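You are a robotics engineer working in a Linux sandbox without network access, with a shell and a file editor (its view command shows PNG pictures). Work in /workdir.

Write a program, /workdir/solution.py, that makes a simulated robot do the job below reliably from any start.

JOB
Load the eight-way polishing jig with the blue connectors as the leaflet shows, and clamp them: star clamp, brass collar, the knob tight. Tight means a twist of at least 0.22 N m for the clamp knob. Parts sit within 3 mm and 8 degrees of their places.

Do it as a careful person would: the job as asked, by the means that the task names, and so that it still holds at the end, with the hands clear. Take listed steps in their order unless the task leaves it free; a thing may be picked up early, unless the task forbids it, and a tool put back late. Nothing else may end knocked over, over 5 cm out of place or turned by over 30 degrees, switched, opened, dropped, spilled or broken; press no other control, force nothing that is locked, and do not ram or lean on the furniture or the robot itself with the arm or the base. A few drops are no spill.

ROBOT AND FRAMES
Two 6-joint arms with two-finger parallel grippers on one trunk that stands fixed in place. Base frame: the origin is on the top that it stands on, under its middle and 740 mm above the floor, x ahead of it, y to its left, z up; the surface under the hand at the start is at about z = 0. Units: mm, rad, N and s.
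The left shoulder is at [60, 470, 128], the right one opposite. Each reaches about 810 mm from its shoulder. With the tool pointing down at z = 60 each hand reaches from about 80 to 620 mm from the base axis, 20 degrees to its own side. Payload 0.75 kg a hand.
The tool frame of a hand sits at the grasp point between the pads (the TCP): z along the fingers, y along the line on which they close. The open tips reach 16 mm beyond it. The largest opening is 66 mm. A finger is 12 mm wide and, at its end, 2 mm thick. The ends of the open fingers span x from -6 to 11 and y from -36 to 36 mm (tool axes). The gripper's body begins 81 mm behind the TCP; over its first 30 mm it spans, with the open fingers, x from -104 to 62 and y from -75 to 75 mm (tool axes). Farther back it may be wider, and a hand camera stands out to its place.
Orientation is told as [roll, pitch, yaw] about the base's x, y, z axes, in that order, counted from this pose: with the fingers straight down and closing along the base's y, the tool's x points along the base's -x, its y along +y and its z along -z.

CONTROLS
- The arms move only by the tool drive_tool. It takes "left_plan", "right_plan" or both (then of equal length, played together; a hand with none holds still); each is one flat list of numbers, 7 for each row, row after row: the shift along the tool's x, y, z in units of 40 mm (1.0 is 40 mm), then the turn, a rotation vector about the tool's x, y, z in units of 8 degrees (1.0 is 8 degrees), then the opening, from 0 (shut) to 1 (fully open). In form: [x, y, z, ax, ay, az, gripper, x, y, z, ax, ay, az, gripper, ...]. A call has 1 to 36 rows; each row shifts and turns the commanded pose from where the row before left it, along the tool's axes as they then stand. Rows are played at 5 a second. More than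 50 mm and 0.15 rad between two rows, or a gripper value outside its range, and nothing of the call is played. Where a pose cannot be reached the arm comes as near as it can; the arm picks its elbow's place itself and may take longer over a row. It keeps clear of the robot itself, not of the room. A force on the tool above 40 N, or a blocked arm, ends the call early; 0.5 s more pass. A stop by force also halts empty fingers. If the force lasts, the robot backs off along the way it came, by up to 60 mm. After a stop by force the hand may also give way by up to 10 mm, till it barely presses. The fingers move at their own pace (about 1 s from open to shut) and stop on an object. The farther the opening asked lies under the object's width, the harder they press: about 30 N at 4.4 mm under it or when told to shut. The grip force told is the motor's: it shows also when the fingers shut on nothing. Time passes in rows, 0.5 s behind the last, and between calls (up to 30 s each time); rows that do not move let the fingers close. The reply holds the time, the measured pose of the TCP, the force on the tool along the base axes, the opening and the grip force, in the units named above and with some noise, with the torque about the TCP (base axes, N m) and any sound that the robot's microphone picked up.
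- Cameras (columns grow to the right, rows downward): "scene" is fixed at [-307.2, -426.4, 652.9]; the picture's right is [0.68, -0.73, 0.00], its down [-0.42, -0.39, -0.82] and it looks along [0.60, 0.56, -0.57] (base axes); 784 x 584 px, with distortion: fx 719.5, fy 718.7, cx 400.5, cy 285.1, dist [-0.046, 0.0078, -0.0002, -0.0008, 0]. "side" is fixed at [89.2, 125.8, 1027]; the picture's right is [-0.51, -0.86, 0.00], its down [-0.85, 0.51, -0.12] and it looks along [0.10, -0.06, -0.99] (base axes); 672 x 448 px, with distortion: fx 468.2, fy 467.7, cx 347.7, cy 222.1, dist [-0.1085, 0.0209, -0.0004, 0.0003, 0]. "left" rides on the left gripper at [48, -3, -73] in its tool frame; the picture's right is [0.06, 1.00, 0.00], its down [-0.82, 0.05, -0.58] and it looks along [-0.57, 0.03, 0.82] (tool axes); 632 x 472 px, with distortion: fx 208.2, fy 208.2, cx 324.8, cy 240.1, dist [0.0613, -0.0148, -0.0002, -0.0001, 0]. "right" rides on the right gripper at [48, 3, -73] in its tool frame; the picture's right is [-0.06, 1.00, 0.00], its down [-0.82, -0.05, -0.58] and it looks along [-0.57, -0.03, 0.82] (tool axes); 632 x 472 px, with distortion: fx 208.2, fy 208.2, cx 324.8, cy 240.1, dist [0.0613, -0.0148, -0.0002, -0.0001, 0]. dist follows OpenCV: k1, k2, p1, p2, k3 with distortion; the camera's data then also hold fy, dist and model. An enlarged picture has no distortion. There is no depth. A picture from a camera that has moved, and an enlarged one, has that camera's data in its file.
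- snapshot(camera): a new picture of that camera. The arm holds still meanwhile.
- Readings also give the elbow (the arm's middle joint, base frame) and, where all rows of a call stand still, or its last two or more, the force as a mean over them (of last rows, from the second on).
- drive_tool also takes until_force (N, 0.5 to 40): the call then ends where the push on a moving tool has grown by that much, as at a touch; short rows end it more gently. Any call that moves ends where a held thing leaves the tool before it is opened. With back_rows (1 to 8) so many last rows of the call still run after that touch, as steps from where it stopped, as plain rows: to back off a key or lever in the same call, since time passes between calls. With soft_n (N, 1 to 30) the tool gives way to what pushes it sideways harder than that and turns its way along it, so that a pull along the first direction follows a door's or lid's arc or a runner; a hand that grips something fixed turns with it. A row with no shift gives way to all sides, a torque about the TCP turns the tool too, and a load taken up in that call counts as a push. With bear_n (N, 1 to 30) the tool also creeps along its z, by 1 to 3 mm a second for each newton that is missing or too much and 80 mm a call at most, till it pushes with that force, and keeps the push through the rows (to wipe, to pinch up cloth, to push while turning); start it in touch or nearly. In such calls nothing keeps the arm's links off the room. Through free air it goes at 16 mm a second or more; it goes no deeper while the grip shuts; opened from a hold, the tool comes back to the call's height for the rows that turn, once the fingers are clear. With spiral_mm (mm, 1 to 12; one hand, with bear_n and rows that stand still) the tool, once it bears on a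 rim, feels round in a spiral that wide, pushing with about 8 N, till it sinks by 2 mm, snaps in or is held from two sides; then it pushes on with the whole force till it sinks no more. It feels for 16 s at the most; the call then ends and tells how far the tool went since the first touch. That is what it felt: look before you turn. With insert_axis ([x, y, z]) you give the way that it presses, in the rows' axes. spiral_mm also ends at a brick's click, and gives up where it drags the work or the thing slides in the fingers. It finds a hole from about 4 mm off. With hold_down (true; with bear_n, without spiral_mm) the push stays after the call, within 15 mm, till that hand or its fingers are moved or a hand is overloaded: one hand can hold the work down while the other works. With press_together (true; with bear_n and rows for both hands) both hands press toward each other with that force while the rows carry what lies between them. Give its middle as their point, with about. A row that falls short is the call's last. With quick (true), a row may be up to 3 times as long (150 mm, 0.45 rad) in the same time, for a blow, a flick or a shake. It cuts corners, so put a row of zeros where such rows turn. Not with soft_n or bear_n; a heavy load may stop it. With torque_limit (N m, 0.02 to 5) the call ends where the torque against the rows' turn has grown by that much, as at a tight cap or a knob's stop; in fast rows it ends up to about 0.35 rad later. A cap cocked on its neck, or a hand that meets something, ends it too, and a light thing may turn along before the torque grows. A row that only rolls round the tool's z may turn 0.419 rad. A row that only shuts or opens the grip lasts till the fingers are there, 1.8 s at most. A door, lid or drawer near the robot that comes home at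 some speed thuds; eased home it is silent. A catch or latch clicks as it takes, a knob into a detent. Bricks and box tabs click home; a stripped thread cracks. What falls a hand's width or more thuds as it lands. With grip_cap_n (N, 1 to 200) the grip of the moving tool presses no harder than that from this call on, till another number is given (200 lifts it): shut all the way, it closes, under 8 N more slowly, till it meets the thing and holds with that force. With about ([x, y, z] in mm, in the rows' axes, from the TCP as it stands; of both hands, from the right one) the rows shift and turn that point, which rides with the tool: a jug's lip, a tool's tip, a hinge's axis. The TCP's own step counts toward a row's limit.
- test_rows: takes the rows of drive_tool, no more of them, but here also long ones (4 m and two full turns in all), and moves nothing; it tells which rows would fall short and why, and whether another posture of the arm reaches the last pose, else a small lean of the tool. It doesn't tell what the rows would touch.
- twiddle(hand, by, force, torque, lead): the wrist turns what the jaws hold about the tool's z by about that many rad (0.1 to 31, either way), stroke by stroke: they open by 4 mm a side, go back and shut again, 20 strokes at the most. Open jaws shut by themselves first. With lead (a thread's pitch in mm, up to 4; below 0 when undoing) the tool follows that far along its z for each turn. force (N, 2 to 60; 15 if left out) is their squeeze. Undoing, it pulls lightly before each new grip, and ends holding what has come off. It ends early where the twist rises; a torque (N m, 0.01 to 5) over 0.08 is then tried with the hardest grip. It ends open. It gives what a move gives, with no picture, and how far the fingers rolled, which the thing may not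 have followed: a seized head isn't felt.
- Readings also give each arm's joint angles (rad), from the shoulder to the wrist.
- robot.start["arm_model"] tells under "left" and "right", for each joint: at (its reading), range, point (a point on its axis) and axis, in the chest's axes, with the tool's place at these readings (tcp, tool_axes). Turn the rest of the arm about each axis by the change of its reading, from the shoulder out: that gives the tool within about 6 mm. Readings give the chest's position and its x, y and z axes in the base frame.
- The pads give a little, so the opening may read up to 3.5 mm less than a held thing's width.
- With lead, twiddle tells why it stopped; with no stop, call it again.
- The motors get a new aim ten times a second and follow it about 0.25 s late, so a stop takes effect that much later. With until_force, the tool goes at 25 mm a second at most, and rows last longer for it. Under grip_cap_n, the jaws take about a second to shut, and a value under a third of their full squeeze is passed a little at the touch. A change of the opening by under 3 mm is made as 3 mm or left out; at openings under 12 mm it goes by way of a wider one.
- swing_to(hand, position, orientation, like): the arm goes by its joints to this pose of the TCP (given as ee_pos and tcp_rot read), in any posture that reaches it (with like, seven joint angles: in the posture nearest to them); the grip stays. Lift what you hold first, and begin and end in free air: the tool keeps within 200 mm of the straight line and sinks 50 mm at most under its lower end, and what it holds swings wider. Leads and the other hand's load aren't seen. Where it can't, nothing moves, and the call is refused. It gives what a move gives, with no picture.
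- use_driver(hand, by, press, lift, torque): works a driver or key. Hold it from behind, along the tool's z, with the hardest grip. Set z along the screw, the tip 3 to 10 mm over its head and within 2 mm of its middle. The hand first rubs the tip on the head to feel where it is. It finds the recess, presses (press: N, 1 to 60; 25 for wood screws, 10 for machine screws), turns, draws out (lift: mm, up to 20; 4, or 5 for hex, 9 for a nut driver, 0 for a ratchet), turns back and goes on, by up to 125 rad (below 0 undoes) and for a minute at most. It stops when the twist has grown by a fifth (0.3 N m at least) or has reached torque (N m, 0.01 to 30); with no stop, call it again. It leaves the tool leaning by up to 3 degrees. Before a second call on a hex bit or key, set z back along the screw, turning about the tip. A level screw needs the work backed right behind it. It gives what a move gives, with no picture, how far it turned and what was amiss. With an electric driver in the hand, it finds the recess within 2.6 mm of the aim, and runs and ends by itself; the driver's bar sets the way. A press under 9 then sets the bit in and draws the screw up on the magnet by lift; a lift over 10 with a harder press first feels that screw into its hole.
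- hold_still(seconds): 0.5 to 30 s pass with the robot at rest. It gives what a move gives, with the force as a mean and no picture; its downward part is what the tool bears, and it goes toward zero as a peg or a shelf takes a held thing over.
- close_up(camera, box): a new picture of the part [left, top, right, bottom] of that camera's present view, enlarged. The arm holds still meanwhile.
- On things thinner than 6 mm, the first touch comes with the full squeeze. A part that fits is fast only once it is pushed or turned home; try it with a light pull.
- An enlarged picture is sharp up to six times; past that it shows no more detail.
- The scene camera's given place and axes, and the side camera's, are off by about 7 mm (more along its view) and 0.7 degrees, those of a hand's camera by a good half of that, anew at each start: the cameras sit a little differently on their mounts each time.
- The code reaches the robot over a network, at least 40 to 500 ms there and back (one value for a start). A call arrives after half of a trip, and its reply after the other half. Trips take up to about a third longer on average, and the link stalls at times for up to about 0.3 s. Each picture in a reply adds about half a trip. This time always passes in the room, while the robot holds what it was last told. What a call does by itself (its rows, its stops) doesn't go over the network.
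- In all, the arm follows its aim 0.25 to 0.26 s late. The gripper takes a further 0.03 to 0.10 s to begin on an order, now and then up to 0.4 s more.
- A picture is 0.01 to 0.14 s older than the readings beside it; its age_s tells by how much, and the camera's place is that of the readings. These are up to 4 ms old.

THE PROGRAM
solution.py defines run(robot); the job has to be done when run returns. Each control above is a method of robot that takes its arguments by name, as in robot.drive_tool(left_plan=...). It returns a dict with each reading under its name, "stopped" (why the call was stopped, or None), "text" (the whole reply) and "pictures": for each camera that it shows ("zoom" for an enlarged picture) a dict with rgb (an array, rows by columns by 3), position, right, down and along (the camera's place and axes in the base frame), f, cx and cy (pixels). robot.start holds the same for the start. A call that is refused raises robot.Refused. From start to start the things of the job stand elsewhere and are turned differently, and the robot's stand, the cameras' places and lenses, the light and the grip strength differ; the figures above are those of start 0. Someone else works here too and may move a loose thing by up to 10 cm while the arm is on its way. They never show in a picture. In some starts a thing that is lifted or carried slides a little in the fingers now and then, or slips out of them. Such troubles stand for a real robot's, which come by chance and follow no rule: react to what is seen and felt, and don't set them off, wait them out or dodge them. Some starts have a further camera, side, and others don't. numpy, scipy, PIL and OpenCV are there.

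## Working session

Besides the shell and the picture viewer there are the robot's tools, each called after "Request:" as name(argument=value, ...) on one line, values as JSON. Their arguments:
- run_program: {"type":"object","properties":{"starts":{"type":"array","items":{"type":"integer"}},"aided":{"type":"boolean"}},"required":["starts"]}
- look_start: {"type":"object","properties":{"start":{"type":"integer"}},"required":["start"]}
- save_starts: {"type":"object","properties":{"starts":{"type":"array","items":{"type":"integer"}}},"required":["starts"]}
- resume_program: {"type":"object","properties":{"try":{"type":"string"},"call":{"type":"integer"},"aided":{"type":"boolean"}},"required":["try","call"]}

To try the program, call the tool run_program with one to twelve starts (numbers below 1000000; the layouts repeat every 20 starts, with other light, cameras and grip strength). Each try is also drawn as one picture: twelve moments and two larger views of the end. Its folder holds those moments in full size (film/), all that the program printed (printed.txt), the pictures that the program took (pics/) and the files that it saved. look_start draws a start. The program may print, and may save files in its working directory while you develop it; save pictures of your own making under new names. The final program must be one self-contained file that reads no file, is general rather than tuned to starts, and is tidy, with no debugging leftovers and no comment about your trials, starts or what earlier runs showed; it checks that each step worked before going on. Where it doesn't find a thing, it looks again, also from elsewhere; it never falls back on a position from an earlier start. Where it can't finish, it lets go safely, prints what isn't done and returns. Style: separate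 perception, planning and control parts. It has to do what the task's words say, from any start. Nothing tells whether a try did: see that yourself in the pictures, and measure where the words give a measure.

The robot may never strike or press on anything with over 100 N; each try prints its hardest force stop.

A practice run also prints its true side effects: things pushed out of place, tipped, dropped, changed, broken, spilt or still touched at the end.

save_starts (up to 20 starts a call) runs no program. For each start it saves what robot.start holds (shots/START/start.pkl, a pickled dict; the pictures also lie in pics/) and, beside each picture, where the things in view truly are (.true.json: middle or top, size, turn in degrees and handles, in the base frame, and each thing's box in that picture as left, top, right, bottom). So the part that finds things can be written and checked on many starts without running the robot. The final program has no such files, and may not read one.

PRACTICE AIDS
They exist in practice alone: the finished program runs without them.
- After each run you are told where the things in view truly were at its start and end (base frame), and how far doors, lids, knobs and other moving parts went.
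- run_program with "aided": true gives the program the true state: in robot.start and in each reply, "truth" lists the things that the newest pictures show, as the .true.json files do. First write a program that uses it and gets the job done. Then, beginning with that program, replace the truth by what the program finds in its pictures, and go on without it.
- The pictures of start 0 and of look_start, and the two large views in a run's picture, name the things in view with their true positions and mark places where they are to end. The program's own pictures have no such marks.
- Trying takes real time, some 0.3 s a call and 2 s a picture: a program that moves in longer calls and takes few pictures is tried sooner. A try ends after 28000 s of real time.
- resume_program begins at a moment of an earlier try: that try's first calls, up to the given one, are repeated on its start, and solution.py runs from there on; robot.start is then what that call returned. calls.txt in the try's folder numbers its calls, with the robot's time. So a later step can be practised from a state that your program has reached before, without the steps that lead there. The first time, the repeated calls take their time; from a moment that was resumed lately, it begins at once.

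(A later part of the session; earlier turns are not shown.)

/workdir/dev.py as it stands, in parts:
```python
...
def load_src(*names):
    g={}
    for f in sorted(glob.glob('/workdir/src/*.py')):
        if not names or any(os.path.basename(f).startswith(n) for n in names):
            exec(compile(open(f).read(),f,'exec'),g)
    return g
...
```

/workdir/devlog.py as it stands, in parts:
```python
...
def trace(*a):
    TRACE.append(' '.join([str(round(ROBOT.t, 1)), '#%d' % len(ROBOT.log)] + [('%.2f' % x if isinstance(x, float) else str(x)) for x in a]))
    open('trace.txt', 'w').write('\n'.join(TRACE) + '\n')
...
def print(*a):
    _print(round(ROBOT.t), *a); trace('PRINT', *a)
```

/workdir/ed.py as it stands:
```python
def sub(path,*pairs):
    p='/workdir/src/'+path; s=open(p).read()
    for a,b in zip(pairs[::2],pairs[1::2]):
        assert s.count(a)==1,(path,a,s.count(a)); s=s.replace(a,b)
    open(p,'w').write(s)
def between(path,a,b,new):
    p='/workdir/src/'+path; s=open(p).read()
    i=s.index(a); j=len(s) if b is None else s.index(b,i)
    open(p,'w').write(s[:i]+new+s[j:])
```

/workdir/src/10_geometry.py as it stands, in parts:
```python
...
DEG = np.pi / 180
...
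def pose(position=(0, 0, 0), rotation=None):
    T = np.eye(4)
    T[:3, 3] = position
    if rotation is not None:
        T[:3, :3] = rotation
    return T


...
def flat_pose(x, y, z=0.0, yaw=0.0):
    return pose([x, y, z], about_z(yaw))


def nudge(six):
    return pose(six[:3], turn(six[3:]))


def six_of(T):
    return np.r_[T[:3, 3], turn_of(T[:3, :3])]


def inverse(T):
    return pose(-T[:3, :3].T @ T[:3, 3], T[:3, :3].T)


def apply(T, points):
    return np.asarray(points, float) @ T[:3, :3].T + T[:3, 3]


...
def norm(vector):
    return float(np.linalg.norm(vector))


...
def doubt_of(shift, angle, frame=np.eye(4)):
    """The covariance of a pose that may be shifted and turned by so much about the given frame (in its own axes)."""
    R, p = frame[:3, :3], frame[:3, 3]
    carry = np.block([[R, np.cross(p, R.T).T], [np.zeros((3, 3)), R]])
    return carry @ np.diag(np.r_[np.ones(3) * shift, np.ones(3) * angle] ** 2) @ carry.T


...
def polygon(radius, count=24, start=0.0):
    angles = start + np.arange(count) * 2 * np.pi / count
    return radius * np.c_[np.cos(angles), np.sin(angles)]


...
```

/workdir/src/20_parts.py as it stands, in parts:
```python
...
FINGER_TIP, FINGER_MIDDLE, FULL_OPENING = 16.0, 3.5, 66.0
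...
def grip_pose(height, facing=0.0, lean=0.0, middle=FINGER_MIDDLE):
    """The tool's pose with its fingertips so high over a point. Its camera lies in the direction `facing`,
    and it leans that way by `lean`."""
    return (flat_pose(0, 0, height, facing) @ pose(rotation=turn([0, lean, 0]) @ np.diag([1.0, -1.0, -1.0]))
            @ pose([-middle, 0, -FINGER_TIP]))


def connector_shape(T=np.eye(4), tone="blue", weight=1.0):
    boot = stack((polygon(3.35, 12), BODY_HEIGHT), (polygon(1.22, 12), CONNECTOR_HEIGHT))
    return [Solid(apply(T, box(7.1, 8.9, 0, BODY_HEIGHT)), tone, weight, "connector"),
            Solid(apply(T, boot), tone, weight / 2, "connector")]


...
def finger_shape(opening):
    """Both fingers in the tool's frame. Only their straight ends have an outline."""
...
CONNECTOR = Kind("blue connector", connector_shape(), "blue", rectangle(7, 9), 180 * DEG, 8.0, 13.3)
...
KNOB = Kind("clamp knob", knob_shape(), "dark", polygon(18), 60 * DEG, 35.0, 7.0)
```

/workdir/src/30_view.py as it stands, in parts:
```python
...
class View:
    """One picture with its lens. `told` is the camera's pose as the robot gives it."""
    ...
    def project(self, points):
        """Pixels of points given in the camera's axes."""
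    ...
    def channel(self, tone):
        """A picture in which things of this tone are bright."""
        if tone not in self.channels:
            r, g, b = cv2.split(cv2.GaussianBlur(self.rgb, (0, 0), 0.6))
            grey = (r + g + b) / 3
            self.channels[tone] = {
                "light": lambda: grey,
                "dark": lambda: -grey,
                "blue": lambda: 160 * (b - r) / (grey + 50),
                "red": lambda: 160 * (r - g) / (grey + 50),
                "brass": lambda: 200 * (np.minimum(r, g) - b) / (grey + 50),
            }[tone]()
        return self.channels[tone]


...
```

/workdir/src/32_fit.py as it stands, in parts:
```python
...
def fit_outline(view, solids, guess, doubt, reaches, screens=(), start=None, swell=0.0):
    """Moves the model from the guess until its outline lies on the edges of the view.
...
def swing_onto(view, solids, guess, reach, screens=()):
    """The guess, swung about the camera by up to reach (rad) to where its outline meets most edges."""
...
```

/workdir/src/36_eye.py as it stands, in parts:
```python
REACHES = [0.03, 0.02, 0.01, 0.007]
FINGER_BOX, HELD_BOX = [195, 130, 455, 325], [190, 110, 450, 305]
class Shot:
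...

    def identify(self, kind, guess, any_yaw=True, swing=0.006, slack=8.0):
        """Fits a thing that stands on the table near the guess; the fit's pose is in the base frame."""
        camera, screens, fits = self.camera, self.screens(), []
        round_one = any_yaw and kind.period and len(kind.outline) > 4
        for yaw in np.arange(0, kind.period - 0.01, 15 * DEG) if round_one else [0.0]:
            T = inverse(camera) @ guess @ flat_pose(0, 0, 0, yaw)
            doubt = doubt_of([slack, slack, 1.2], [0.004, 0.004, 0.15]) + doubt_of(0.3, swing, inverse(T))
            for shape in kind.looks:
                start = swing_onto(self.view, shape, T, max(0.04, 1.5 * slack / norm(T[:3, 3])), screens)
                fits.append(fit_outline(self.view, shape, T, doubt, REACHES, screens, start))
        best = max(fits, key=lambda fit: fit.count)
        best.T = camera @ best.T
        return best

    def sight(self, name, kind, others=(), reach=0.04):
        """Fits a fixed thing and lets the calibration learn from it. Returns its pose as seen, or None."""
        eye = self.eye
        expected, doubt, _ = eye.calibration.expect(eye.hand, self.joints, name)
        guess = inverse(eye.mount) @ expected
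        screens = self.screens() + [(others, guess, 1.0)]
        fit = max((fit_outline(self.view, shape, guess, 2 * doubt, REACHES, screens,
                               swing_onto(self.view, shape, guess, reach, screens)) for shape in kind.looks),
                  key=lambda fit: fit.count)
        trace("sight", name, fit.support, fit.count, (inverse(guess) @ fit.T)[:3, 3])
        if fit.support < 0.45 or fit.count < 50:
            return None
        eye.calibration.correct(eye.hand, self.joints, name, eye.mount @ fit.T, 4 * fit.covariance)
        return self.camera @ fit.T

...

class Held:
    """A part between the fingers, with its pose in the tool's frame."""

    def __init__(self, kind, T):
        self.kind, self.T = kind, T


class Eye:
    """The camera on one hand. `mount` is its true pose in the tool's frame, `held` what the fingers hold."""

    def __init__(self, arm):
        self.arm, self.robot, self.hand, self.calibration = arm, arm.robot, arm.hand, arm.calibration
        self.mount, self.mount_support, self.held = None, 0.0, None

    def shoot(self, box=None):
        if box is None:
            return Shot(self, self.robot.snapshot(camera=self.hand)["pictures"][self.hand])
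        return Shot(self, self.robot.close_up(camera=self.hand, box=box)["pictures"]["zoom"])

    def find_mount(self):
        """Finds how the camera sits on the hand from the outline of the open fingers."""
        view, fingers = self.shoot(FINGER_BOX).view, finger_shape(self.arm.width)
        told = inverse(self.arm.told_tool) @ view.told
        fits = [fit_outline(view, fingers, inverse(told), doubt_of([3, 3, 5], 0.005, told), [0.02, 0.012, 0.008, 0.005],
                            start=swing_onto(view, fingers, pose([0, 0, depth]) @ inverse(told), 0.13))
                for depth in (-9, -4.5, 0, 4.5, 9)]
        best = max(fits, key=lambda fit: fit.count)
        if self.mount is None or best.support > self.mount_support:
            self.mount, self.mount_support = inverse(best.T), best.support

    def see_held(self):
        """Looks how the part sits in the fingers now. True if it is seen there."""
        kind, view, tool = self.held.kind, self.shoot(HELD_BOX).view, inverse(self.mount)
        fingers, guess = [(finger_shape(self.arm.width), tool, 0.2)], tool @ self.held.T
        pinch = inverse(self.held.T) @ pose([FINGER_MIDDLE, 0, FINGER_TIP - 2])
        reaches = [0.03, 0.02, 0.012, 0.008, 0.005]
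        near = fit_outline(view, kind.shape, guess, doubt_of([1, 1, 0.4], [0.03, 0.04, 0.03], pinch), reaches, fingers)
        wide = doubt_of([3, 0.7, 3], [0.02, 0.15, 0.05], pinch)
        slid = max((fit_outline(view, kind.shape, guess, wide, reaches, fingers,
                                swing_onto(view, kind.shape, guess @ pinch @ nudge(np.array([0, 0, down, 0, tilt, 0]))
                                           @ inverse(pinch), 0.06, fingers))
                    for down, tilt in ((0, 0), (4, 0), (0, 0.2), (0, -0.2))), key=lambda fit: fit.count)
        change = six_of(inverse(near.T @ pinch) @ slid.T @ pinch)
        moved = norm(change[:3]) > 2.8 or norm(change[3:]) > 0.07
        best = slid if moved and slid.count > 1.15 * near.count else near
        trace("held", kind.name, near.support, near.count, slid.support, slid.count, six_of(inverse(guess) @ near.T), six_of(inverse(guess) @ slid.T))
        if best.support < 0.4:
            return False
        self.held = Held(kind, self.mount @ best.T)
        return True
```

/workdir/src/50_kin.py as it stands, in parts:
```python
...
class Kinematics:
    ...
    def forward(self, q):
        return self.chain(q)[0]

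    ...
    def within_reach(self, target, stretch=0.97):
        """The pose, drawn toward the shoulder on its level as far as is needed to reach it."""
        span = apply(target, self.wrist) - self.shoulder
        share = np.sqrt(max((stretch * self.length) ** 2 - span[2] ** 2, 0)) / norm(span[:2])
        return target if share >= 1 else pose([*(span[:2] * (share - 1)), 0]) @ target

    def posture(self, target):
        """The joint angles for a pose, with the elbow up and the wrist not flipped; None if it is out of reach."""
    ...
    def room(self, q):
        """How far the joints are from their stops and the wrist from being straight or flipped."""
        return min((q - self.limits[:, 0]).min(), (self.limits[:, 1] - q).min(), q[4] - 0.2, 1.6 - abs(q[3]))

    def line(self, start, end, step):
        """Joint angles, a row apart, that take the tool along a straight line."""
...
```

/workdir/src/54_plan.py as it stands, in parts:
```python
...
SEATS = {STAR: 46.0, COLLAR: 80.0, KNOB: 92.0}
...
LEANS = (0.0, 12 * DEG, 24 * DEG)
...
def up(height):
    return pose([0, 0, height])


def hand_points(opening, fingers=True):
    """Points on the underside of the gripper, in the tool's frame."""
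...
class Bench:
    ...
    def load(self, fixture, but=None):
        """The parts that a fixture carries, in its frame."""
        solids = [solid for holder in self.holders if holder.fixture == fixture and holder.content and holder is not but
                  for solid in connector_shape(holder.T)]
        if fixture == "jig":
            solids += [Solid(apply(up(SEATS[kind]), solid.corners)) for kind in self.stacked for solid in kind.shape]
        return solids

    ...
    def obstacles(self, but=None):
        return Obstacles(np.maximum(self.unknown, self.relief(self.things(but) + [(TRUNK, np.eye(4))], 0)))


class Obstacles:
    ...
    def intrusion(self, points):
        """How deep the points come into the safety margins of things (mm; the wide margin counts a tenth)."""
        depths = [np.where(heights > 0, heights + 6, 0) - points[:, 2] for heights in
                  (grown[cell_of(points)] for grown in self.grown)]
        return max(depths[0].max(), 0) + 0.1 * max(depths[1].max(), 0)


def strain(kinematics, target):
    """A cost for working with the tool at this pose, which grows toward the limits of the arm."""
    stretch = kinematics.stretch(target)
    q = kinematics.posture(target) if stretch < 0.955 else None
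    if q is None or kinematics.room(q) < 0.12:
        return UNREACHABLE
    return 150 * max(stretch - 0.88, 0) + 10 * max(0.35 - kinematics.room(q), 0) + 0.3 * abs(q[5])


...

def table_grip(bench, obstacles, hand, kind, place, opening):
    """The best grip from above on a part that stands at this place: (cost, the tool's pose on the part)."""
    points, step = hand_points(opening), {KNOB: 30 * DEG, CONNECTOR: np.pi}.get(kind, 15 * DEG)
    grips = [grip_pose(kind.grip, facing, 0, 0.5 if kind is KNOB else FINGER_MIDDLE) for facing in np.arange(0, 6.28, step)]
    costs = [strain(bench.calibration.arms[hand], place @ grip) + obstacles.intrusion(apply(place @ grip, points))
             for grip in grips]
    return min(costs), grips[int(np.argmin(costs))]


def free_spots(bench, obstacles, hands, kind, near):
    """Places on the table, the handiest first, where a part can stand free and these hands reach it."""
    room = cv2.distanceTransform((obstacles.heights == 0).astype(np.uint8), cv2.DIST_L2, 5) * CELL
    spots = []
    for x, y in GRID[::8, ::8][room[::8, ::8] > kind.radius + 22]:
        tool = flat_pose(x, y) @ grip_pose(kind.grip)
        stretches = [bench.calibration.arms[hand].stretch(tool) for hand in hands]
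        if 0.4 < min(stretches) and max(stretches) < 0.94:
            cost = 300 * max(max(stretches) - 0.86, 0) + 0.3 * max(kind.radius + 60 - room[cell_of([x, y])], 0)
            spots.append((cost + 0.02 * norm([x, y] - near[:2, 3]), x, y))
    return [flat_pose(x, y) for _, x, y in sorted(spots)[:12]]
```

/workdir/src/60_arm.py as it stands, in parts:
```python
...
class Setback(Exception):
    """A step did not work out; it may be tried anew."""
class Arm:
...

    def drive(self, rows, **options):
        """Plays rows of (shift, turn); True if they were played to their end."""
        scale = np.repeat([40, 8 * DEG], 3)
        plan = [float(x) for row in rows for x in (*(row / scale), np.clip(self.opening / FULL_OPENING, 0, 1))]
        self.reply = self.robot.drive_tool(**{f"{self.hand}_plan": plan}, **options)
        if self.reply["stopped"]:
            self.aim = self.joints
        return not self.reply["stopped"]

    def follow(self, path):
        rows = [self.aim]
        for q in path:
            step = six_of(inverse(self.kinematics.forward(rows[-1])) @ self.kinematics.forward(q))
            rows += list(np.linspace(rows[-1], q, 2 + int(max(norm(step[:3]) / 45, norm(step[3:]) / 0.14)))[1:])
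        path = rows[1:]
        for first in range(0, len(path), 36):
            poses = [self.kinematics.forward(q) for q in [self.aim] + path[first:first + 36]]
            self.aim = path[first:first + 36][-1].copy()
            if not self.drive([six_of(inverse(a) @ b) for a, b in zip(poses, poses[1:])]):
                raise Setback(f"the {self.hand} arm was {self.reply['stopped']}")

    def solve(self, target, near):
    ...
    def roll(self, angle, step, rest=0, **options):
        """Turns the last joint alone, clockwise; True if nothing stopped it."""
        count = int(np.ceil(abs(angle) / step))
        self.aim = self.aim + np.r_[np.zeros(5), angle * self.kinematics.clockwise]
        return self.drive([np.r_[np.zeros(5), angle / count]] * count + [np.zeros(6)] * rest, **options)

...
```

```bash
cd /workdir && cat > t20.py <<'E'
import pickle,glob,sys
from dev import *
g=load_src(); globals().update(g)
np.set_printoptions(linewidth=200,suppress=True,precision=2)
K={k.name:k for k in SEATS}
L=[l for f in sorted(glob.glob('sets/*.pkl')) for l in pickle.load(open(f,'rb'))[1] if l['far']]
for l in L:
    kind=K[l['kind']]; v=View(dict(l['pic'],rgb=cv2.imread(l['pic']['file'])[:,:,::-1].copy())); cam=l['tool']@l['mount']
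    scr=[(finger_shape(l['width']),inverse(l['mount']),1.0)]; out=''
    for swell,sw in((0,1),(0,0),(.4,2)):
        fits=[]
        for yaw in np.arange(0,kind.period-.01,15*DEG) if kind.period else [0]:
            T=inverse(cam)@l['guess']@flat_pose(0,0,0,yaw); d=doubt_of([8,8,1.2],[.004,.004,.15])+doubt_of(.3,.006,inverse(T))
            for st in ([T],[swing_onto(v,kind.shape,T,.06,scr)],[T,swing_onto(v,kind.shape,T,.06,scr),swing_onto(v,kind.shape,T,.025,scr)])[sw]:
                fits.append(fit_outline(v,kind.shape,T,d,REACHES,scr,st,swell))
        b=max(fits,key=lambda f:f.count); out+=f' | {b.support:.2f} {b.count:3} {((cam@b.T)[:3,3]-[*l["guess"][:2,3],0]).round(1)}'
    print(l['run'][4:],l['n'],kind.name[-6:],out)
E
python3 t20.py
```

```text
start0 299  clamp  | 0.83 126 [-2.1 -1.3 -0.9] | 0.84 128 [-2.1 -1.3 -0.9] | 0.84 127 [-2.1 -1.3 -0.9]
start0 323 collar  | 0.62  21 [ 1.2 -2.6  0.5] | 0.62  21 [ 1.2 -2.6  0.5] | 0.88  30 [ 0.3 -2.7  0.6]
start0 346 p knob  | 0.68  26 [ 0.4 -1.5  1.1] | 0.68  26 [ 0.4 -1.6  1.1] | 1.00  38 [ 0.4 -1.1  0.6]
start22 266  clamp  | 0.69 100 [-0.6  0.3  1.6] | 0.69 100 [-0.6  0.3  1.6] | 0.94 135 [-0.4  0.1 -0.4]
start22 288 collar  | 0.44  15 [-0.   1.  -0.3] | 0.44  15 [-0.1  0.9 -0.3] | 1.00  34 [-0.2  2.2 -0.9]
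start22 305 collar  | 0.68  23 [ 1.1 -1.6  0.4] | 0.65  22 [ 1.1 -1.6  0.4] | 0.79  27 [ 0.8 -1.8  0.3]
start22 329 p knob  | 1.00  40 [1.5 1.1 1.7] | 0.97  39 [1.5 1.1 1.7] | 1.00  40 [1.6 1.4 0.5]
start22 344 p knob  | 0.57  23 [ 1.  -0.5  0.4] | 0.57  23 [ 1.  -0.5  0.4] | 0.80  32 [ 1.6 -0.1  0.6]
start5 305  clamp  | 0.82 120 [ 1.1 -6.3  0.4] | 0.84 122 [ 1.1 -6.3  0.4] | 0.97 141 [ 1.3 -6.6 -1.4]
start5 333 collar  | 0.65  22 [-0.8 -1.8 -0.5] | 0.62  21 [-0.8 -1.8 -0.5] | 1.00  34 [-0.8 -2.5 -0.5]
start5 341 collar  | 0.76  26 [ 0.   2.3 -0.8] | 0.71  24 [ 0.   2.3 -0.8] | 1.00  34 [-0.3  1.8 -0.5]
start5 362 collar  | 0.85  29 [ 0.1 -1.8  0.8] | 0.85  29 [ 0.1 -1.8  0.8] | 0.97  33 [ 0.2 -1.9  0.2]
start5 389 p knob  | 0.69  27 [-1.2 -0.9  0.8] | 0.69  27 [-1.2 -0.9  0.9] | 0.85  33 [-0.9 -0.6  0.5]
start1 308  clamp  | 0.94 137 [-0.3 -0.2 -1.6] | 0.93 136 [-0.3 -0.2 -1.6] | 0.93 136 [-0.4 -0.3 -1.5]
start1 327  clamp  | 0.93 136 [-0.1  0.4 -1.9] | 0.92 135 [-0.1  0.4 -1.9] | 0.95 138 [-0.1  0.4 -2.1]
start1 346  clamp  | 0.92 134 [-0.5  0.3 -2. ] | 0.92 133 [-0.5  0.3 -2. ] | 0.93 135 [-0.5  0.3 -2.3]
start1 365  clamp  | 0.90 132 [-0.3  0.8 -1.9] | 0.90 131 [-0.3  0.8 -2. ] | 0.92 133 [-0.3  0.8 -2.1]
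start1 384  clamp  | 0.90 131 [-0.1 -0.  -1.8] | 0.90 132 [-0.1 -0.  -1.8] | 0.92 135 [-0.   0.  -2.1]
start10 369  clamp  | 0.84 118 [ 1.1 -7.8 -0.5] | 0.84 118 [ 1.1 -7.8 -0.5] | 0.89 124 [ 1.2 -7.9 -1. ]
start10 391 collar  | 0.85  29 [0.1 0.3 1.4] | 0.85  29 [0.1 0.3 1.4] | 0.97  33 [0.2 0.1 0.4]
start10 414 p knob  | 1.00  38 [-0.4 -1.7  1.7] | 1.00  38 [-0.4 -1.7  1.8] | 1.00  38 [-0.2 -1.4  0.4]
start11 361  clamp  | 0.84 130 [-1.6  0.6  0.7] | 0.84 130 [-1.6  0.6  0.7] | 0.94 144 [-1.6  0.4 -0.6]
start11 382 collar  | 0.82  28 [ 1.2 -1.6 -1.2] | 0.82  28 [ 1.3 -1.6 -1.2] | 1.00  34 [ 1.3 -1.5 -0.4]
start11 411 p knob  | 0.58  22 [-0.1 -1.5  0.3] | 0.57  23 [ 0.2 -1.5  0.5] | 0.87  33 [ 0.7 -1.1  0.8]
start12 302  clamp  | 0.72 112 [-2.8  0.1  0.2] | 0.71 110 [-2.8  0.1  0.2] | 0.84 127 [-2.5 -0.1 -0.8]
start12 321 collar  | 0.44  15 [-2.2 -1.5 -0.4] | 0.50  17 [ 0.3 -0.7 -0.3] | 0.71  24 [-0.3 -0.9 -0.7]
start12 344 collar  | 0.41  14 [ 0.3 -0.  -0.3] | 0.41  14 [ 0.3 -0.  -0.3] | 0.65  22 [ 2.3  0.6 -0.7]
start12 350 collar  | 0.47  16 [-0.7 -0.9 -0.3] | 0.50  17 [-0.7 -0.9 -0.4] | 0.91  31 [ 0.7 -0.5 -1. ]
start12 372 p knob  | 0.97  37 [-1.1 -2.8  1.7] | 0.97  37 [-1.1 -2.8  1.8] | 0.97  37 [-1.  -2.5  0.5]
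start12 391 p knob  | 0.97  37 [-1.5  0.3  3.4] | 0.97  37 [-1.5  0.3  3.4] | 0.97  37 [-1.5  0.4  2.9]
start12 409 p knob  | 0.85  33 [1.9 0.6 1.4] | 0.85  33 [1.9 0.6 1.4] | 0.92  36 [1.6 0.7 0.4]
start12 427 p knob  | 0.97  37 [ 0.7 -0.5  1.7] | 0.97  37 [ 0.7 -0.5  1.7] | 0.97  37 [ 0.9 -0.2  0.5]
start12 446 p knob  | 0.97  37 [-1.4  0.4  3.5] | 0.97  37 [-1.4  0.4  3.5] | 0.97  37 [-1.3  0.5  2.9]
start3 304  clamp  | 0.78 115 [-2.7  2.3 -1. ] | 0.78 114 [-2.7  2.3 -1. ] | 0.93 137 [-2.4  2.2 -2. ]
start3 328 collar  | 0.62  21 [ 0.   1.9 -0.1] | 0.62  21 [ 0.1  1.9 -0.1] | 0.62  21 [-0.   1.9 -0.1]
start3 347 collar  | 0.74  25 [ 0.8 -0.8  0. ] | 0.74  25 [ 0.8 -0.9 -0.1] | 0.88  30 [ 1.3 -0.9 -0.2]
start3 367 p knob  | 1.00  38 [-0.9  1.9  1.6] | 1.00  38 [-0.9  1.9  1.6] | 1.00  38 [-0.7  2.3  0.5]
start3 382 p knob  | 0.56  22 [2.4 0.1 0.8] | 0.56  22 [2.  0.3 0.8] | 0.69  27 [2.4 0.5 0.5]
start4 310  clamp  | 0.84 124 [-0.5  0.4  0.3] | 0.83 123 [-0.5  0.4  0.3] | 0.94 138 [-0.2  0.3 -0.7]
start4 331 collar  | 0.91  31 [-2.7 -5.6 -0.1] | 0.91  31 [-2.7 -5.6 -0.1] | 0.91  31 [-2.7 -5.6 -0. ]
start4 357 p knob  | 0.72  28 [0.1 0.7 1.2] | 0.72  28 [0.1 0.7 1.1] | 1.00  38 [0.1 0.9 0.6]
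start4 376 p knob  | 0.58  22 [-0.2  1.7  0.5] | 0.58  22 [-0.2  1.7  0.5] | 0.87  33 [0.4 2.1 0.6]
start6 305  clamp  | 0.92 140 [-0.3  0.9  0.9] | 0.93 141 [-0.3  0.9  0.9] | 0.91 138 [-0.3  1.   0.4]
start6 329 collar  | 0.44  15 [-3.   0.5 -0.4] | 0.53  18 [-1.6  2.4 -0.4] | 1.00  34 [-2.4  1.6 -0.8]
start6 350 collar  | 0.62  21 [ 1.3 -1.2  0.5] | 0.62  21 [-0.4 -1.   0.6] | 0.88  30 [ 0.2 -1.1  0.6]
start6 369 p knob  | 0.60  24 [0.1 2.9 0.5] | 0.60  24 [0.1 2.9 0.5] | 0.82  33 [0.7 3.6 0.8]
start7 294  clamp  | 0.76 118 [-2.2  0.2  1.4] | 0.75 117 [-2.2  0.2  1.4] | 0.95 145 [-2.  -0.1 -0.5]
start7 314 collar  | 0.76  26 [-2.4 -0.8 -0.9] | 0.76  26 [-2.4 -0.8 -0.8] | 1.00  34 [-2.2 -0.6 -0.4]
start7 333 collar  | 0.76  26 [0.2 1.  0.7] | 0.76  26 [0.2 1.  0.7] | 0.88  30 [0.5 1.1 0.3]
start7 357 p knob  | 0.78  31 [-1.8 -1.7  1.3] | 0.78  31 [-1.8 -1.7  1.4] | 0.93  37 [-1.5 -1.4  0.5]
start7 376 p knob  | 0.57  23 [0.2 3.3 0.6] | 0.62  25 [0.3 3.4 0.9] | 0.78  31 [0.6 3.6 0.5]
start8 283  clamp  | 0.77 120 [-0.4  0.8 -0. ] | 0.78 121 [-0.5  0.8 -0. ] | 0.95 146 [-0.3  0.7 -1.6]
start8 309 collar  | 0.65  22 [-1.8  1.2 -0.4] | 0.65  22 [-1.8  1.2 -0.3] | 0.85  29 [-2.5  0.6 -0.4]
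start8 328 collar  | 0.68  23 [0.5 0.4 0.8] | 0.68  23 [0.5 0.4 0.8] | 1.00  34 [1.  0.5 0.5]
start8 355 p knob  | 0.41  16 [-0.2  8.1  0. ] | 0.65  26 [-1.7  1.6  0.8] | 0.72  29 [-1.5  1.9  0.5]
start8 361 p knob  | 0.36  14 [1.8 8.7 0.3] | 0.59  23 [-0.2  1.4  0.5] | 0.72  28 [0.  1.6 0.4]
start8 367 p knob  | 0.38  15 [2.5 7.7 0.3] | 0.57  23 [0.1 0.6 0.4] | 0.75  30 [0.4 1.1 0.6]
start8 373 p knob  | 0.33  13 [ 1.2  8.8 -0.3] | 0.64  25 [-0.5  1.7  0.7] | 0.74  29 [-0.3  2.   0.6]
start8 379 p knob  | 0.41  16 [ 1.4  8.8 -0.1] | 0.62  25 [-0.2  1.6  0.1] | 0.70  28 [0.1 2.1 0.5]
start9 282  clamp  | 0.93 134 [-1.9 -2.1 -2.1] | 0.93 134 [-1.9 -2.1 -2.1] | 0.91 131 [-1.9 -2.2 -1.2]
start9 319 collar  | 0.56  19 [ 0.7 -4.   0.4] | 0.53  18 [-1.8 -3.6  0.3] | 0.88  30 [-0.7 -3.8  0.7]
start9 338 p knob  | 0.72  28 [0.6 1.3 1.3] | 0.74  29 [0.4 1.3 1.3] | 0.92  36 [0.7 1.7 0.6]
```

```bash
cd /workdir && for r in runs/021_start0 runs/021_start22 runs/021_start5 runs/022_start{3,4,6,7,9,10,11,12}; do echo "== $r"; awk '/held star/{p=1} p' $r/trace.txt | grep -E 'foot|held' | sed -E 's/^[0-9.]+ //' | awk '/held/{printf "\n%s %s %s/%s ", $1,$4,$5,$7; next} {printf "%s ", $0}' | sed -E 's/#[0-9]+ foot \[ *(-?[0-9.]+) +(-?[0-9.]+) +(-?[0-9.]+) *\] \[[^]]*\] \[[^]]*\]/(\1 \2 \3)/g' | grep '(' ; done
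```

```text
== runs/021_start0
#308 clamp 0.81/0.81 (0.45 -0.44 -0.33) 
#336 collar 0.76/0.75 (0.16 -0.19 0.14) 
#357 knob 0.54/0.51 (-1.55 -0.5 8.28) (-0.01 -0.56 7.89) 
== runs/021_start22
#275 clamp 0.81/0.81 (0.47 -0.61 -0.32) 
#318 collar 0.77/0.75 (0.1 0.07 0.06) 
#356 knob 0.53/0.53 (0.82 -0.5 8.78) (0.53 0.29 7.72) 
== runs/021_start5
#314 clamp 0.85/0.85 (0.09 0.29 20.28) (0.02 0.21 7.97) (0.31 -0.05 -0.13) 
#377 collar 0.69/0.72 (0.09 0.24 -0.49) 
#402 knob 0.46/0.49 (0.99 -0.12 9.81) (2.05 0.75 9.64) 
== runs/022_start3
#315 clamp 0.75/0.76 (1.25 0.31 6.33) (1.36 0.16 2.45) 
#358 collar 0.58/0.67 (-0.46 -1.12 -0.44) 
#396 knob 0.45/0.51 (-0.38 1.17 7.98) 
#404 knob 0.48/0.49 (-0.31 0.85 7.95) 
#412 knob 0.50/0.51 (-0.23 0.73 7.92) 
#422 knob 0.50/0.50 (-0.55 0.45 7.99) 
#434 knob 0.51/0.51 (-0.39 0.56 7.98) 
== runs/022_start4
#321 clamp 0.86/0.86 (1.01 -0.32 5.65) (1.04 -0.53 -0.43) 
#348 collar 0.70/0.71 (-1.15 -0.14 -0.76) 
#385 knob 0.44/0.49 (0.58 0.48 8.15) 
#397 knob 0.46/0.46 (0.25 0.14 7.97) 
#413 knob 0.49/0.47 (0.65 0.35 7.87) 
#421 knob 0.48/0.48 (0.6 0.03 7.86) 
#431 knob 0.47/0.47 (-0.65 -0.65 8.82) 
== runs/022_start6
#314 clamp 0.91/0.91 (0.86 0.09 16.5) (0.86 0.04 4.66) (1.05 -0.12 -0.35) 
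#361 collar 0.68/0.65 (-0.4 -0.65 -0.68) 
#379 knob 0.46/0.47 (-1.1 0.36 8.21) 
#391 knob 0.51/0.51 (-0.68 0.26 8.35) 
#401 knob 0.52/0.57 (-0.39 0.6 8.43) 
#411 knob 0.52/0.52 (-0.43 -0.29 8.6) 
#421 knob 0.48/0.51 (-0.06 0.63 8.65) 
== runs/022_start7
#305 clamp 0.80/0.80 (0.14 -0.3 -0.3) 
#344 collar 0.69/0.70 (-0.45 0.14 -0.15) 
#388 knob 0.49/0.50 (0.2 0.64 8.16) 
#396 knob 0.44/0.44 (0.16 0.72 8.31) 
#406 knob 0.48/0.49 (-0.03 1.03 8.15) 
#422 knob 0.49/0.49 (0.29 1.2 8.53) 
#432 knob 0.50/0.54 (0.23 0.93 7.39) 
== runs/022_start9
#291 clamp 0.77/0.77 (0.26 -0.16 0.41) 
#330 collar 0.75/0.76 (-0.22 -0.67 -0.26) 
#347 knob 0.50/0.47 (-0.76 -0.31 8.06) 
#357 knob 0.49/0.50 (-0.53 -0.59 7.83) 
#369 knob 0.49/0.49 (-0.39 -0.15 8.06) 
#379 knob 0.48/0.48 (0.02 -0.02 8.31) 
#387 knob 0.44/0.47 (-0.49 -0.03 8.24) 
== runs/022_start10
#380 clamp 0.84/0.84 (0.89 -0.21 -0.3) 
#402 collar 0.56/0.56 (-0.17 -0.26 -0.27) 
#425 knob 0.51/0.51 (-0.96 -0.72 8.04) 
#435 knob 0.52/0.52 (-0.88 -0.52 8.04) 
#447 knob 0.54/0.54 (-0.63 -0.63 8.15) 
#465 knob 0.58/0.59 (-0.52 -0.43 8.37) 
== runs/022_start11
#372 clamp 0.95/0.95 (0.38 -0.74 -0.35) 
#399 collar 0.74/0.75 (-0.97 0.26 -0.1) 
#424 knob 0.47/0.47 (0.47 -0.51 8.08) 
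#436 knob 0.49/0.50 (0.54 -0.84 7.85) 
#452 knob 0.46/0.50 (0.19 -0.86 8.41) 
#466 knob 0.50/0.49 (0.27 -0.9 7.78) 
#482 knob 0.47/0.49 (-0.11 -0.2 7.75) 
== runs/022_start12
#311 clamp 0.69/0.69 (0.9 -0.69 -0.51) 
#361 collar 0.63/0.61 (0.91 0.66 -1.34) 
```

```bash
cd /workdir && python3 - <<'E'
from ed import *
sub('20_parts.py','polygon(1.22, 12)','polygon(1.4, 12)')
sub('30_view.py','"blue": lambda: 160 * (b - r) / (grey + 50),','"blue": lambda: 2.5 * (b - r),')
between('36_eye.py','    def identify(','    def sight(','''    def identify(self, kind, guess, any_yaw=True, swing=0.006, slack=(8, 8, 1.2), others=()):
        """Fits a thing that stands upright near the guess; the fit's pose is in the base frame.

        `others` are solids, in the guess's frame, that may hide it."""
        camera, fits = self.camera, []
        screens = self.screens() + [(others, inverse(camera) @ guess, 0.5)]
        round_one = any_yaw and kind.period and len(kind.outline) > 4
        for yaw in np.arange(0, kind.period - 0.01, 15 * DEG) if round_one else [0.0]:
            T = inverse(camera) @ guess @ flat_pose(0, 0, 0, yaw)
            doubt = doubt_of(slack, [0.004, 0.004, 0.15]) + doubt_of(0.3, swing, inverse(T))
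            for shape in kind.looks:
                swung = swing_onto(self.view, shape, T, max(0.04, 1.5 * slack[0] / norm(T[:3, 3])), screens)
                fits += [fit_outline(self.view, shape, T, doubt, REACHES, screens, start, 0.4 if kind.width else 0.0)
                         for start in ([swung, T] if kind.width else [swung])]
        best = max(fits, key=lambda fit: fit.count)
        best.T = camera @ best.T
        return best

''')
between('36_eye.py','class Held:','class Eye:','''class Held:
    """A part between the fingers. `T` is its pose in the tool's frame, `gripped` the pose from which it may have crept."""

    def __init__(self, kind, T):
        self.kind, self.T, self.gripped = kind, T, T

    @property
    def upright(self):
        return self.T[2, 2] < -np.cos(7 * DEG)


''')
between('36_eye.py','    def see_held(',None,'''    def see_held(self):
        """Looks how the part sits in the fingers now. True if it is seen there."""
        held, view, tool = self.held, self.shoot(HELD_BOX).view, inverse(self.mount)
        shape, guess, fingers = held.kind.shape, tool @ held.gripped, [(finger_shape(self.arm.width), tool, 0.2)]
        pinch = inverse(held.gripped) @ pose([FINGER_MIDDLE, 0, FINGER_TIP - 2])

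        def fit(doubt, start):
            return fit_outline(view, shape, guess, doubt, [0.03, 0.02, 0.012, 0.008, 0.005], fingers, start, 0.15)

        def slid(down, tilt):
            start = guess @ pinch @ nudge(np.array([0, 0, down, 0, tilt, 0])) @ inverse(pinch)
            return fit(doubt_of([3, 0.7, 4], [0.02, 0.2, 0.05], pinch), swing_onto(view, shape, start, 0.06, fingers))

        best = fit(doubt_of([1.3, 0.7, 2.5], [0.02, 0.08, 0.03], pinch), tool @ held.T)
        trace("held", held.kind.name, best.support, best.count, six_of(inverse(guess) @ best.T))
        if best.support < 0.6:
            other = max((slid(down, tilt) for down in (0, 5) for tilt in (0, -0.25, 0.25)), key=lambda fit: fit.count)
            trace("  slid", other.support, other.count, six_of(inverse(guess) @ other.T))
            if other.count > 1.2 * best.count and other.support > 0.45:
                best, held.gripped = other, self.mount @ other.T
        if best.support > 0.3:
            held.T = self.mount @ best.T
        return best.support > 0.3
''')
sub('36_eye.py','''        self.mount, self.mount_support, self.held = None, 0.0, None
''','''        self.mount, self.mount_support, self.held = None, 0.0, None
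        self.lens = View(self.robot.start["pictures"][self.hand])
''','''    def find_mount(self):''','''    def shoot_at(self, point, radius):
        """An enlarged picture of what lies within this radius of a point."""
        point = apply(inverse(self.arm.tool @ self.mount), point)
        size = np.array([self.lens.width, self.lens.height])
        half = size / size[1] * np.clip(1.3 * radius / point[2] * self.lens.focal[0], size[1] / 8, size[1] / 2.2)
        middle = np.clip(self.lens.project(point[None])[0], half, size - half)
        return self.shoot([int(edge) for edge in (*(middle - half), *(middle + half))])

    def find_mount(self):''')

# planning
sub('54_plan.py','''    return 150 * max(stretch - 0.88, 0) + 10 * max(0.35 - kinematics.room(q), 0) + 0.3 * abs(q[5])
''','''    body = apply(target, [0, 0, -100])[:2]
    crowding = max(195 - norm(body - kinematics.shoulder[:2]), 135 - norm(body), 0)
    return 150 * max(stretch - 0.88, 0) + 10 * max(0.35 - kinematics.room(q), 0) + 0.3 * abs(q[5]) + 0.4 * crowding
''','''which grows toward the limits of the arm."""''','''which grows toward the limits of the arm and near the trunk."""''')
between('54_plan.py','def table_grip(','def free_spots(','''def table_grips(bench, obstacles, hand, kind, place, opening):
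    """The grips from above on a part that stands at this place, the best first: (cost, the tool's pose on the part)."""
    points, step = hand_points(opening), {KNOB: 30 * DEG, CONNECTOR: np.pi}.get(kind, 15 * DEG)
    options = []
    for lean in LEANS:
        if options and min(cost for cost, _ in options) < 6:
            break
        for signed in {lean, -lean}:
            for facing in np.arange(0, 6.28, step):
                grip = grip_pose(kind.grip + 4 * lean, facing, signed, 0.5 if kind is KNOB else FINGER_MIDDLE)
                cost = strain(bench.calibration.arms[hand], place @ grip) + obstacles.intrusion(apply(place @ grip, points))
                options.append((cost + (6 + 10 * lean) * (lean > 0), grip))
    return sorted(options, key=lambda option: option[0])


''')
sub('54_plan.py','if 0.4 < min(stretches) and max(stretches) < 0.94:','if 0.4 < min(stretches) and max(stretches) < 0.94 and np.hypot(x, y) > 140:')

# arm
sub('60_arm.py','''    def drive(self, rows, **options):
        """Plays rows of (shift, turn); True if they were played to their end."""
        scale = np.repeat([40, 8 * DEG], 3)
        plan = [float(x) for row in rows for x in (*(row / scale), np.clip(self.opening / FULL_OPENING, 0, 1))]
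        self.reply = self.robot.drive_tool(**{f"{self.hand}_plan": plan}, **options)
''','''    def plan(self, rows):
        scale, opening = np.repeat([40, 8 * DEG], 3), np.clip(self.opening / FULL_OPENING, 0, 1)
        return {f"{self.hand}_plan": [float(x) for row in rows for x in (*(row / scale), opening)]}

    def rows(self, path):
        poses = [self.kinematics.forward(q) for q in path]
        return [six_of(inverse(a) @ b) for a, b in zip(poses, poses[1:])]

    def can_reach(self, target):
        """Asks the robot whether it can come down to this pose."""
        above, goal = (self.kinematics.posture(T) for T in (self.kinematics.within_reach(up(100) @ target), target))
        if above is None or goal is None:
            return False
        path = [self.aim] + self.kinematics.line(self.aim, above, 60)[2::3] + [above, goal]
        return "fall short" not in self.robot.test_rows(**self.plan(self.rows(path)))["text"]

    def drive(self, rows, **options):
        """Plays rows of (shift, turn); True if they were played to their end."""
        self.reply = self.robot.drive_tool(**self.plan(rows), **options)
''','''            poses = [self.kinematics.forward(q) for q in [self.aim] + path[first:first + 36]]
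            self.aim = path[first:first + 36][-1].copy()
            if not self.drive([six_of(inverse(a) @ b) for a, b in zip(poses, poses[1:])]):
                raise Setback(f"the {self.hand} arm was {self.reply['stopped']}")
''','''            part = [self.aim] + path[first:first + 36]
            self.aim = part[-1].copy()
            if not self.drive(self.rows(part)):
                raise Setback(f"the {self.hand} arm was {self.reply['stopped']}")
''','count = int(np.ceil(abs(angle) / step))','count = int(np.clip(np.ceil(abs(angle) / step), 1, 36 - rest))')
E
python3 - <<'E'
import pickle
_,log=pickle.load(open('/workdir/runs/022_start12/log.pkl','rb'))
for i,(n,kw,r) in enumerate(log):
    if 'out of reach' in r['text'] or 'left the tool' in r['text']: print(i+1,[l for l in r['text'].split('\n') if 'out of reach' in l or 'left the' in l][0][:210], r['right_gripper_width'],r['left_gripper_width'])
E
```

```text
329 stopped in row 7 (left hand): the held thing left the tool; the commanded pose is now the measured one 12.8 0.0
373 right hand out of reach, approached as far as the arm can: row 15 (row 15: the arm would meet the robot's body; short by 6.0 mm and 0.0 rad) 55.0 45.0
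375 right hand out of reach, approached as far as the arm can: row 1 (row 1: the arm would meet the robot's body; short by 25.0 mm and 0.035 rad) 55.0 45.0
377 right hand out of reach, approached as far as the arm can: row 3 (row 3: the arm would meet the robot's body; short by 7.0 mm and 0.017 rad) 55.0 45.0
379 right hand out of reach, approached as far as the arm can: row 4 (row 4: the arm would meet the robot's body; short by 5.0 mm and 0.017 rad) 55.0 45.0
381 right hand out of reach, approached as far as the arm can: row 4 (row 4: the arm would meet the robot's body; short by 5.0 mm and 0.017 rad) 55.0 45.0
383 right hand out of reach, approached as far as the arm can: row 4 (row 4: the arm would meet the robot's body; short by 5.0 mm and 0.017 rad) 55.0 45.0
385 right hand out of reach, approached as far as the arm can: row 4 (row 4: the arm would meet the robot's body; short by 5.0 mm and 0.017 rad) 55.0 45.0
387 right hand out of reach, approached as far as the arm can: row 4 (row 4: the arm would meet the robot's body; short by 5.0 mm and 0.017 rad) 55.0 45.0
392 right hand out of reach, approached as far as the arm can: row 8 (row 8: the arm would meet the robot's body; short by 3.0 mm and 0.017 rad) 55.0 45.0
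396 right hand out of reach, approached as far as the arm can: row 3 (row 3: the arm would meet the robot's body; short by 3.0 mm and 0.0 rad) 55.0 45.0
414 right hand out of reach, approached as far as the arm can: row 3 (row 3: the arm would meet the robot's body; short by 3.0 mm and 0.0 rad) 54.6 45.0
428 right hand out of reach, approached as far as the arm can: row 15 (row 15: the arm would meet the robot's body; short by 7.0 mm and 0.0 rad) 55.0 45.0
430 right hand out of reach, approached as far as the arm can: row 1 (row 1: the arm would meet the robot's body; short by 26.0 mm and 0.035 rad) 55.0 45.0
432 right hand out of reach, approached as far as the arm can: row 3 (row 3: the arm would meet the robot's body; short by 6.0 mm and 0.017 rad) 55.0 45.0
434 right hand out of reach, approached as far as the arm can: row 4 (row 4: the arm would meet the robot's body; short by 5.0 mm and 0.017 rad) 55.0 45.0
436 right hand out of reach, approached as far as the arm can: row 4 (row 4: the arm would meet the robot's body; short by 5.0 mm and 0.017 rad) 55.0 45.0
438 right hand out of reach, approached as far as the arm can: row 4 (row 4: the arm would meet the robot's body; short by 4.0 mm and 0.017 rad) 55.0 45.0
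440 right hand out of reach, approached as far as the arm can: row 4 (row 4: the arm would meet the robot's body; short by 5.0 mm and 0.017 rad) 55.0 45.0
442 right hand out of reach, approached as far as the arm can: row 4 (row 4: the arm would meet the robot's body; short by 4.0 mm and 0.017 rad) 55.0 45.0
447 right hand out of reach, approached as far as the arm can: row 8 (row 8: the arm would meet the robot's body; short by 4.0 mm and 0.017 rad) 55.0 45.0
451 right hand out of reach, approached as far as the arm can: row 3 (row 3: the arm would meet the robot's body; short by 3.0 mm and 0.0 rad) 55.0 45.0
```

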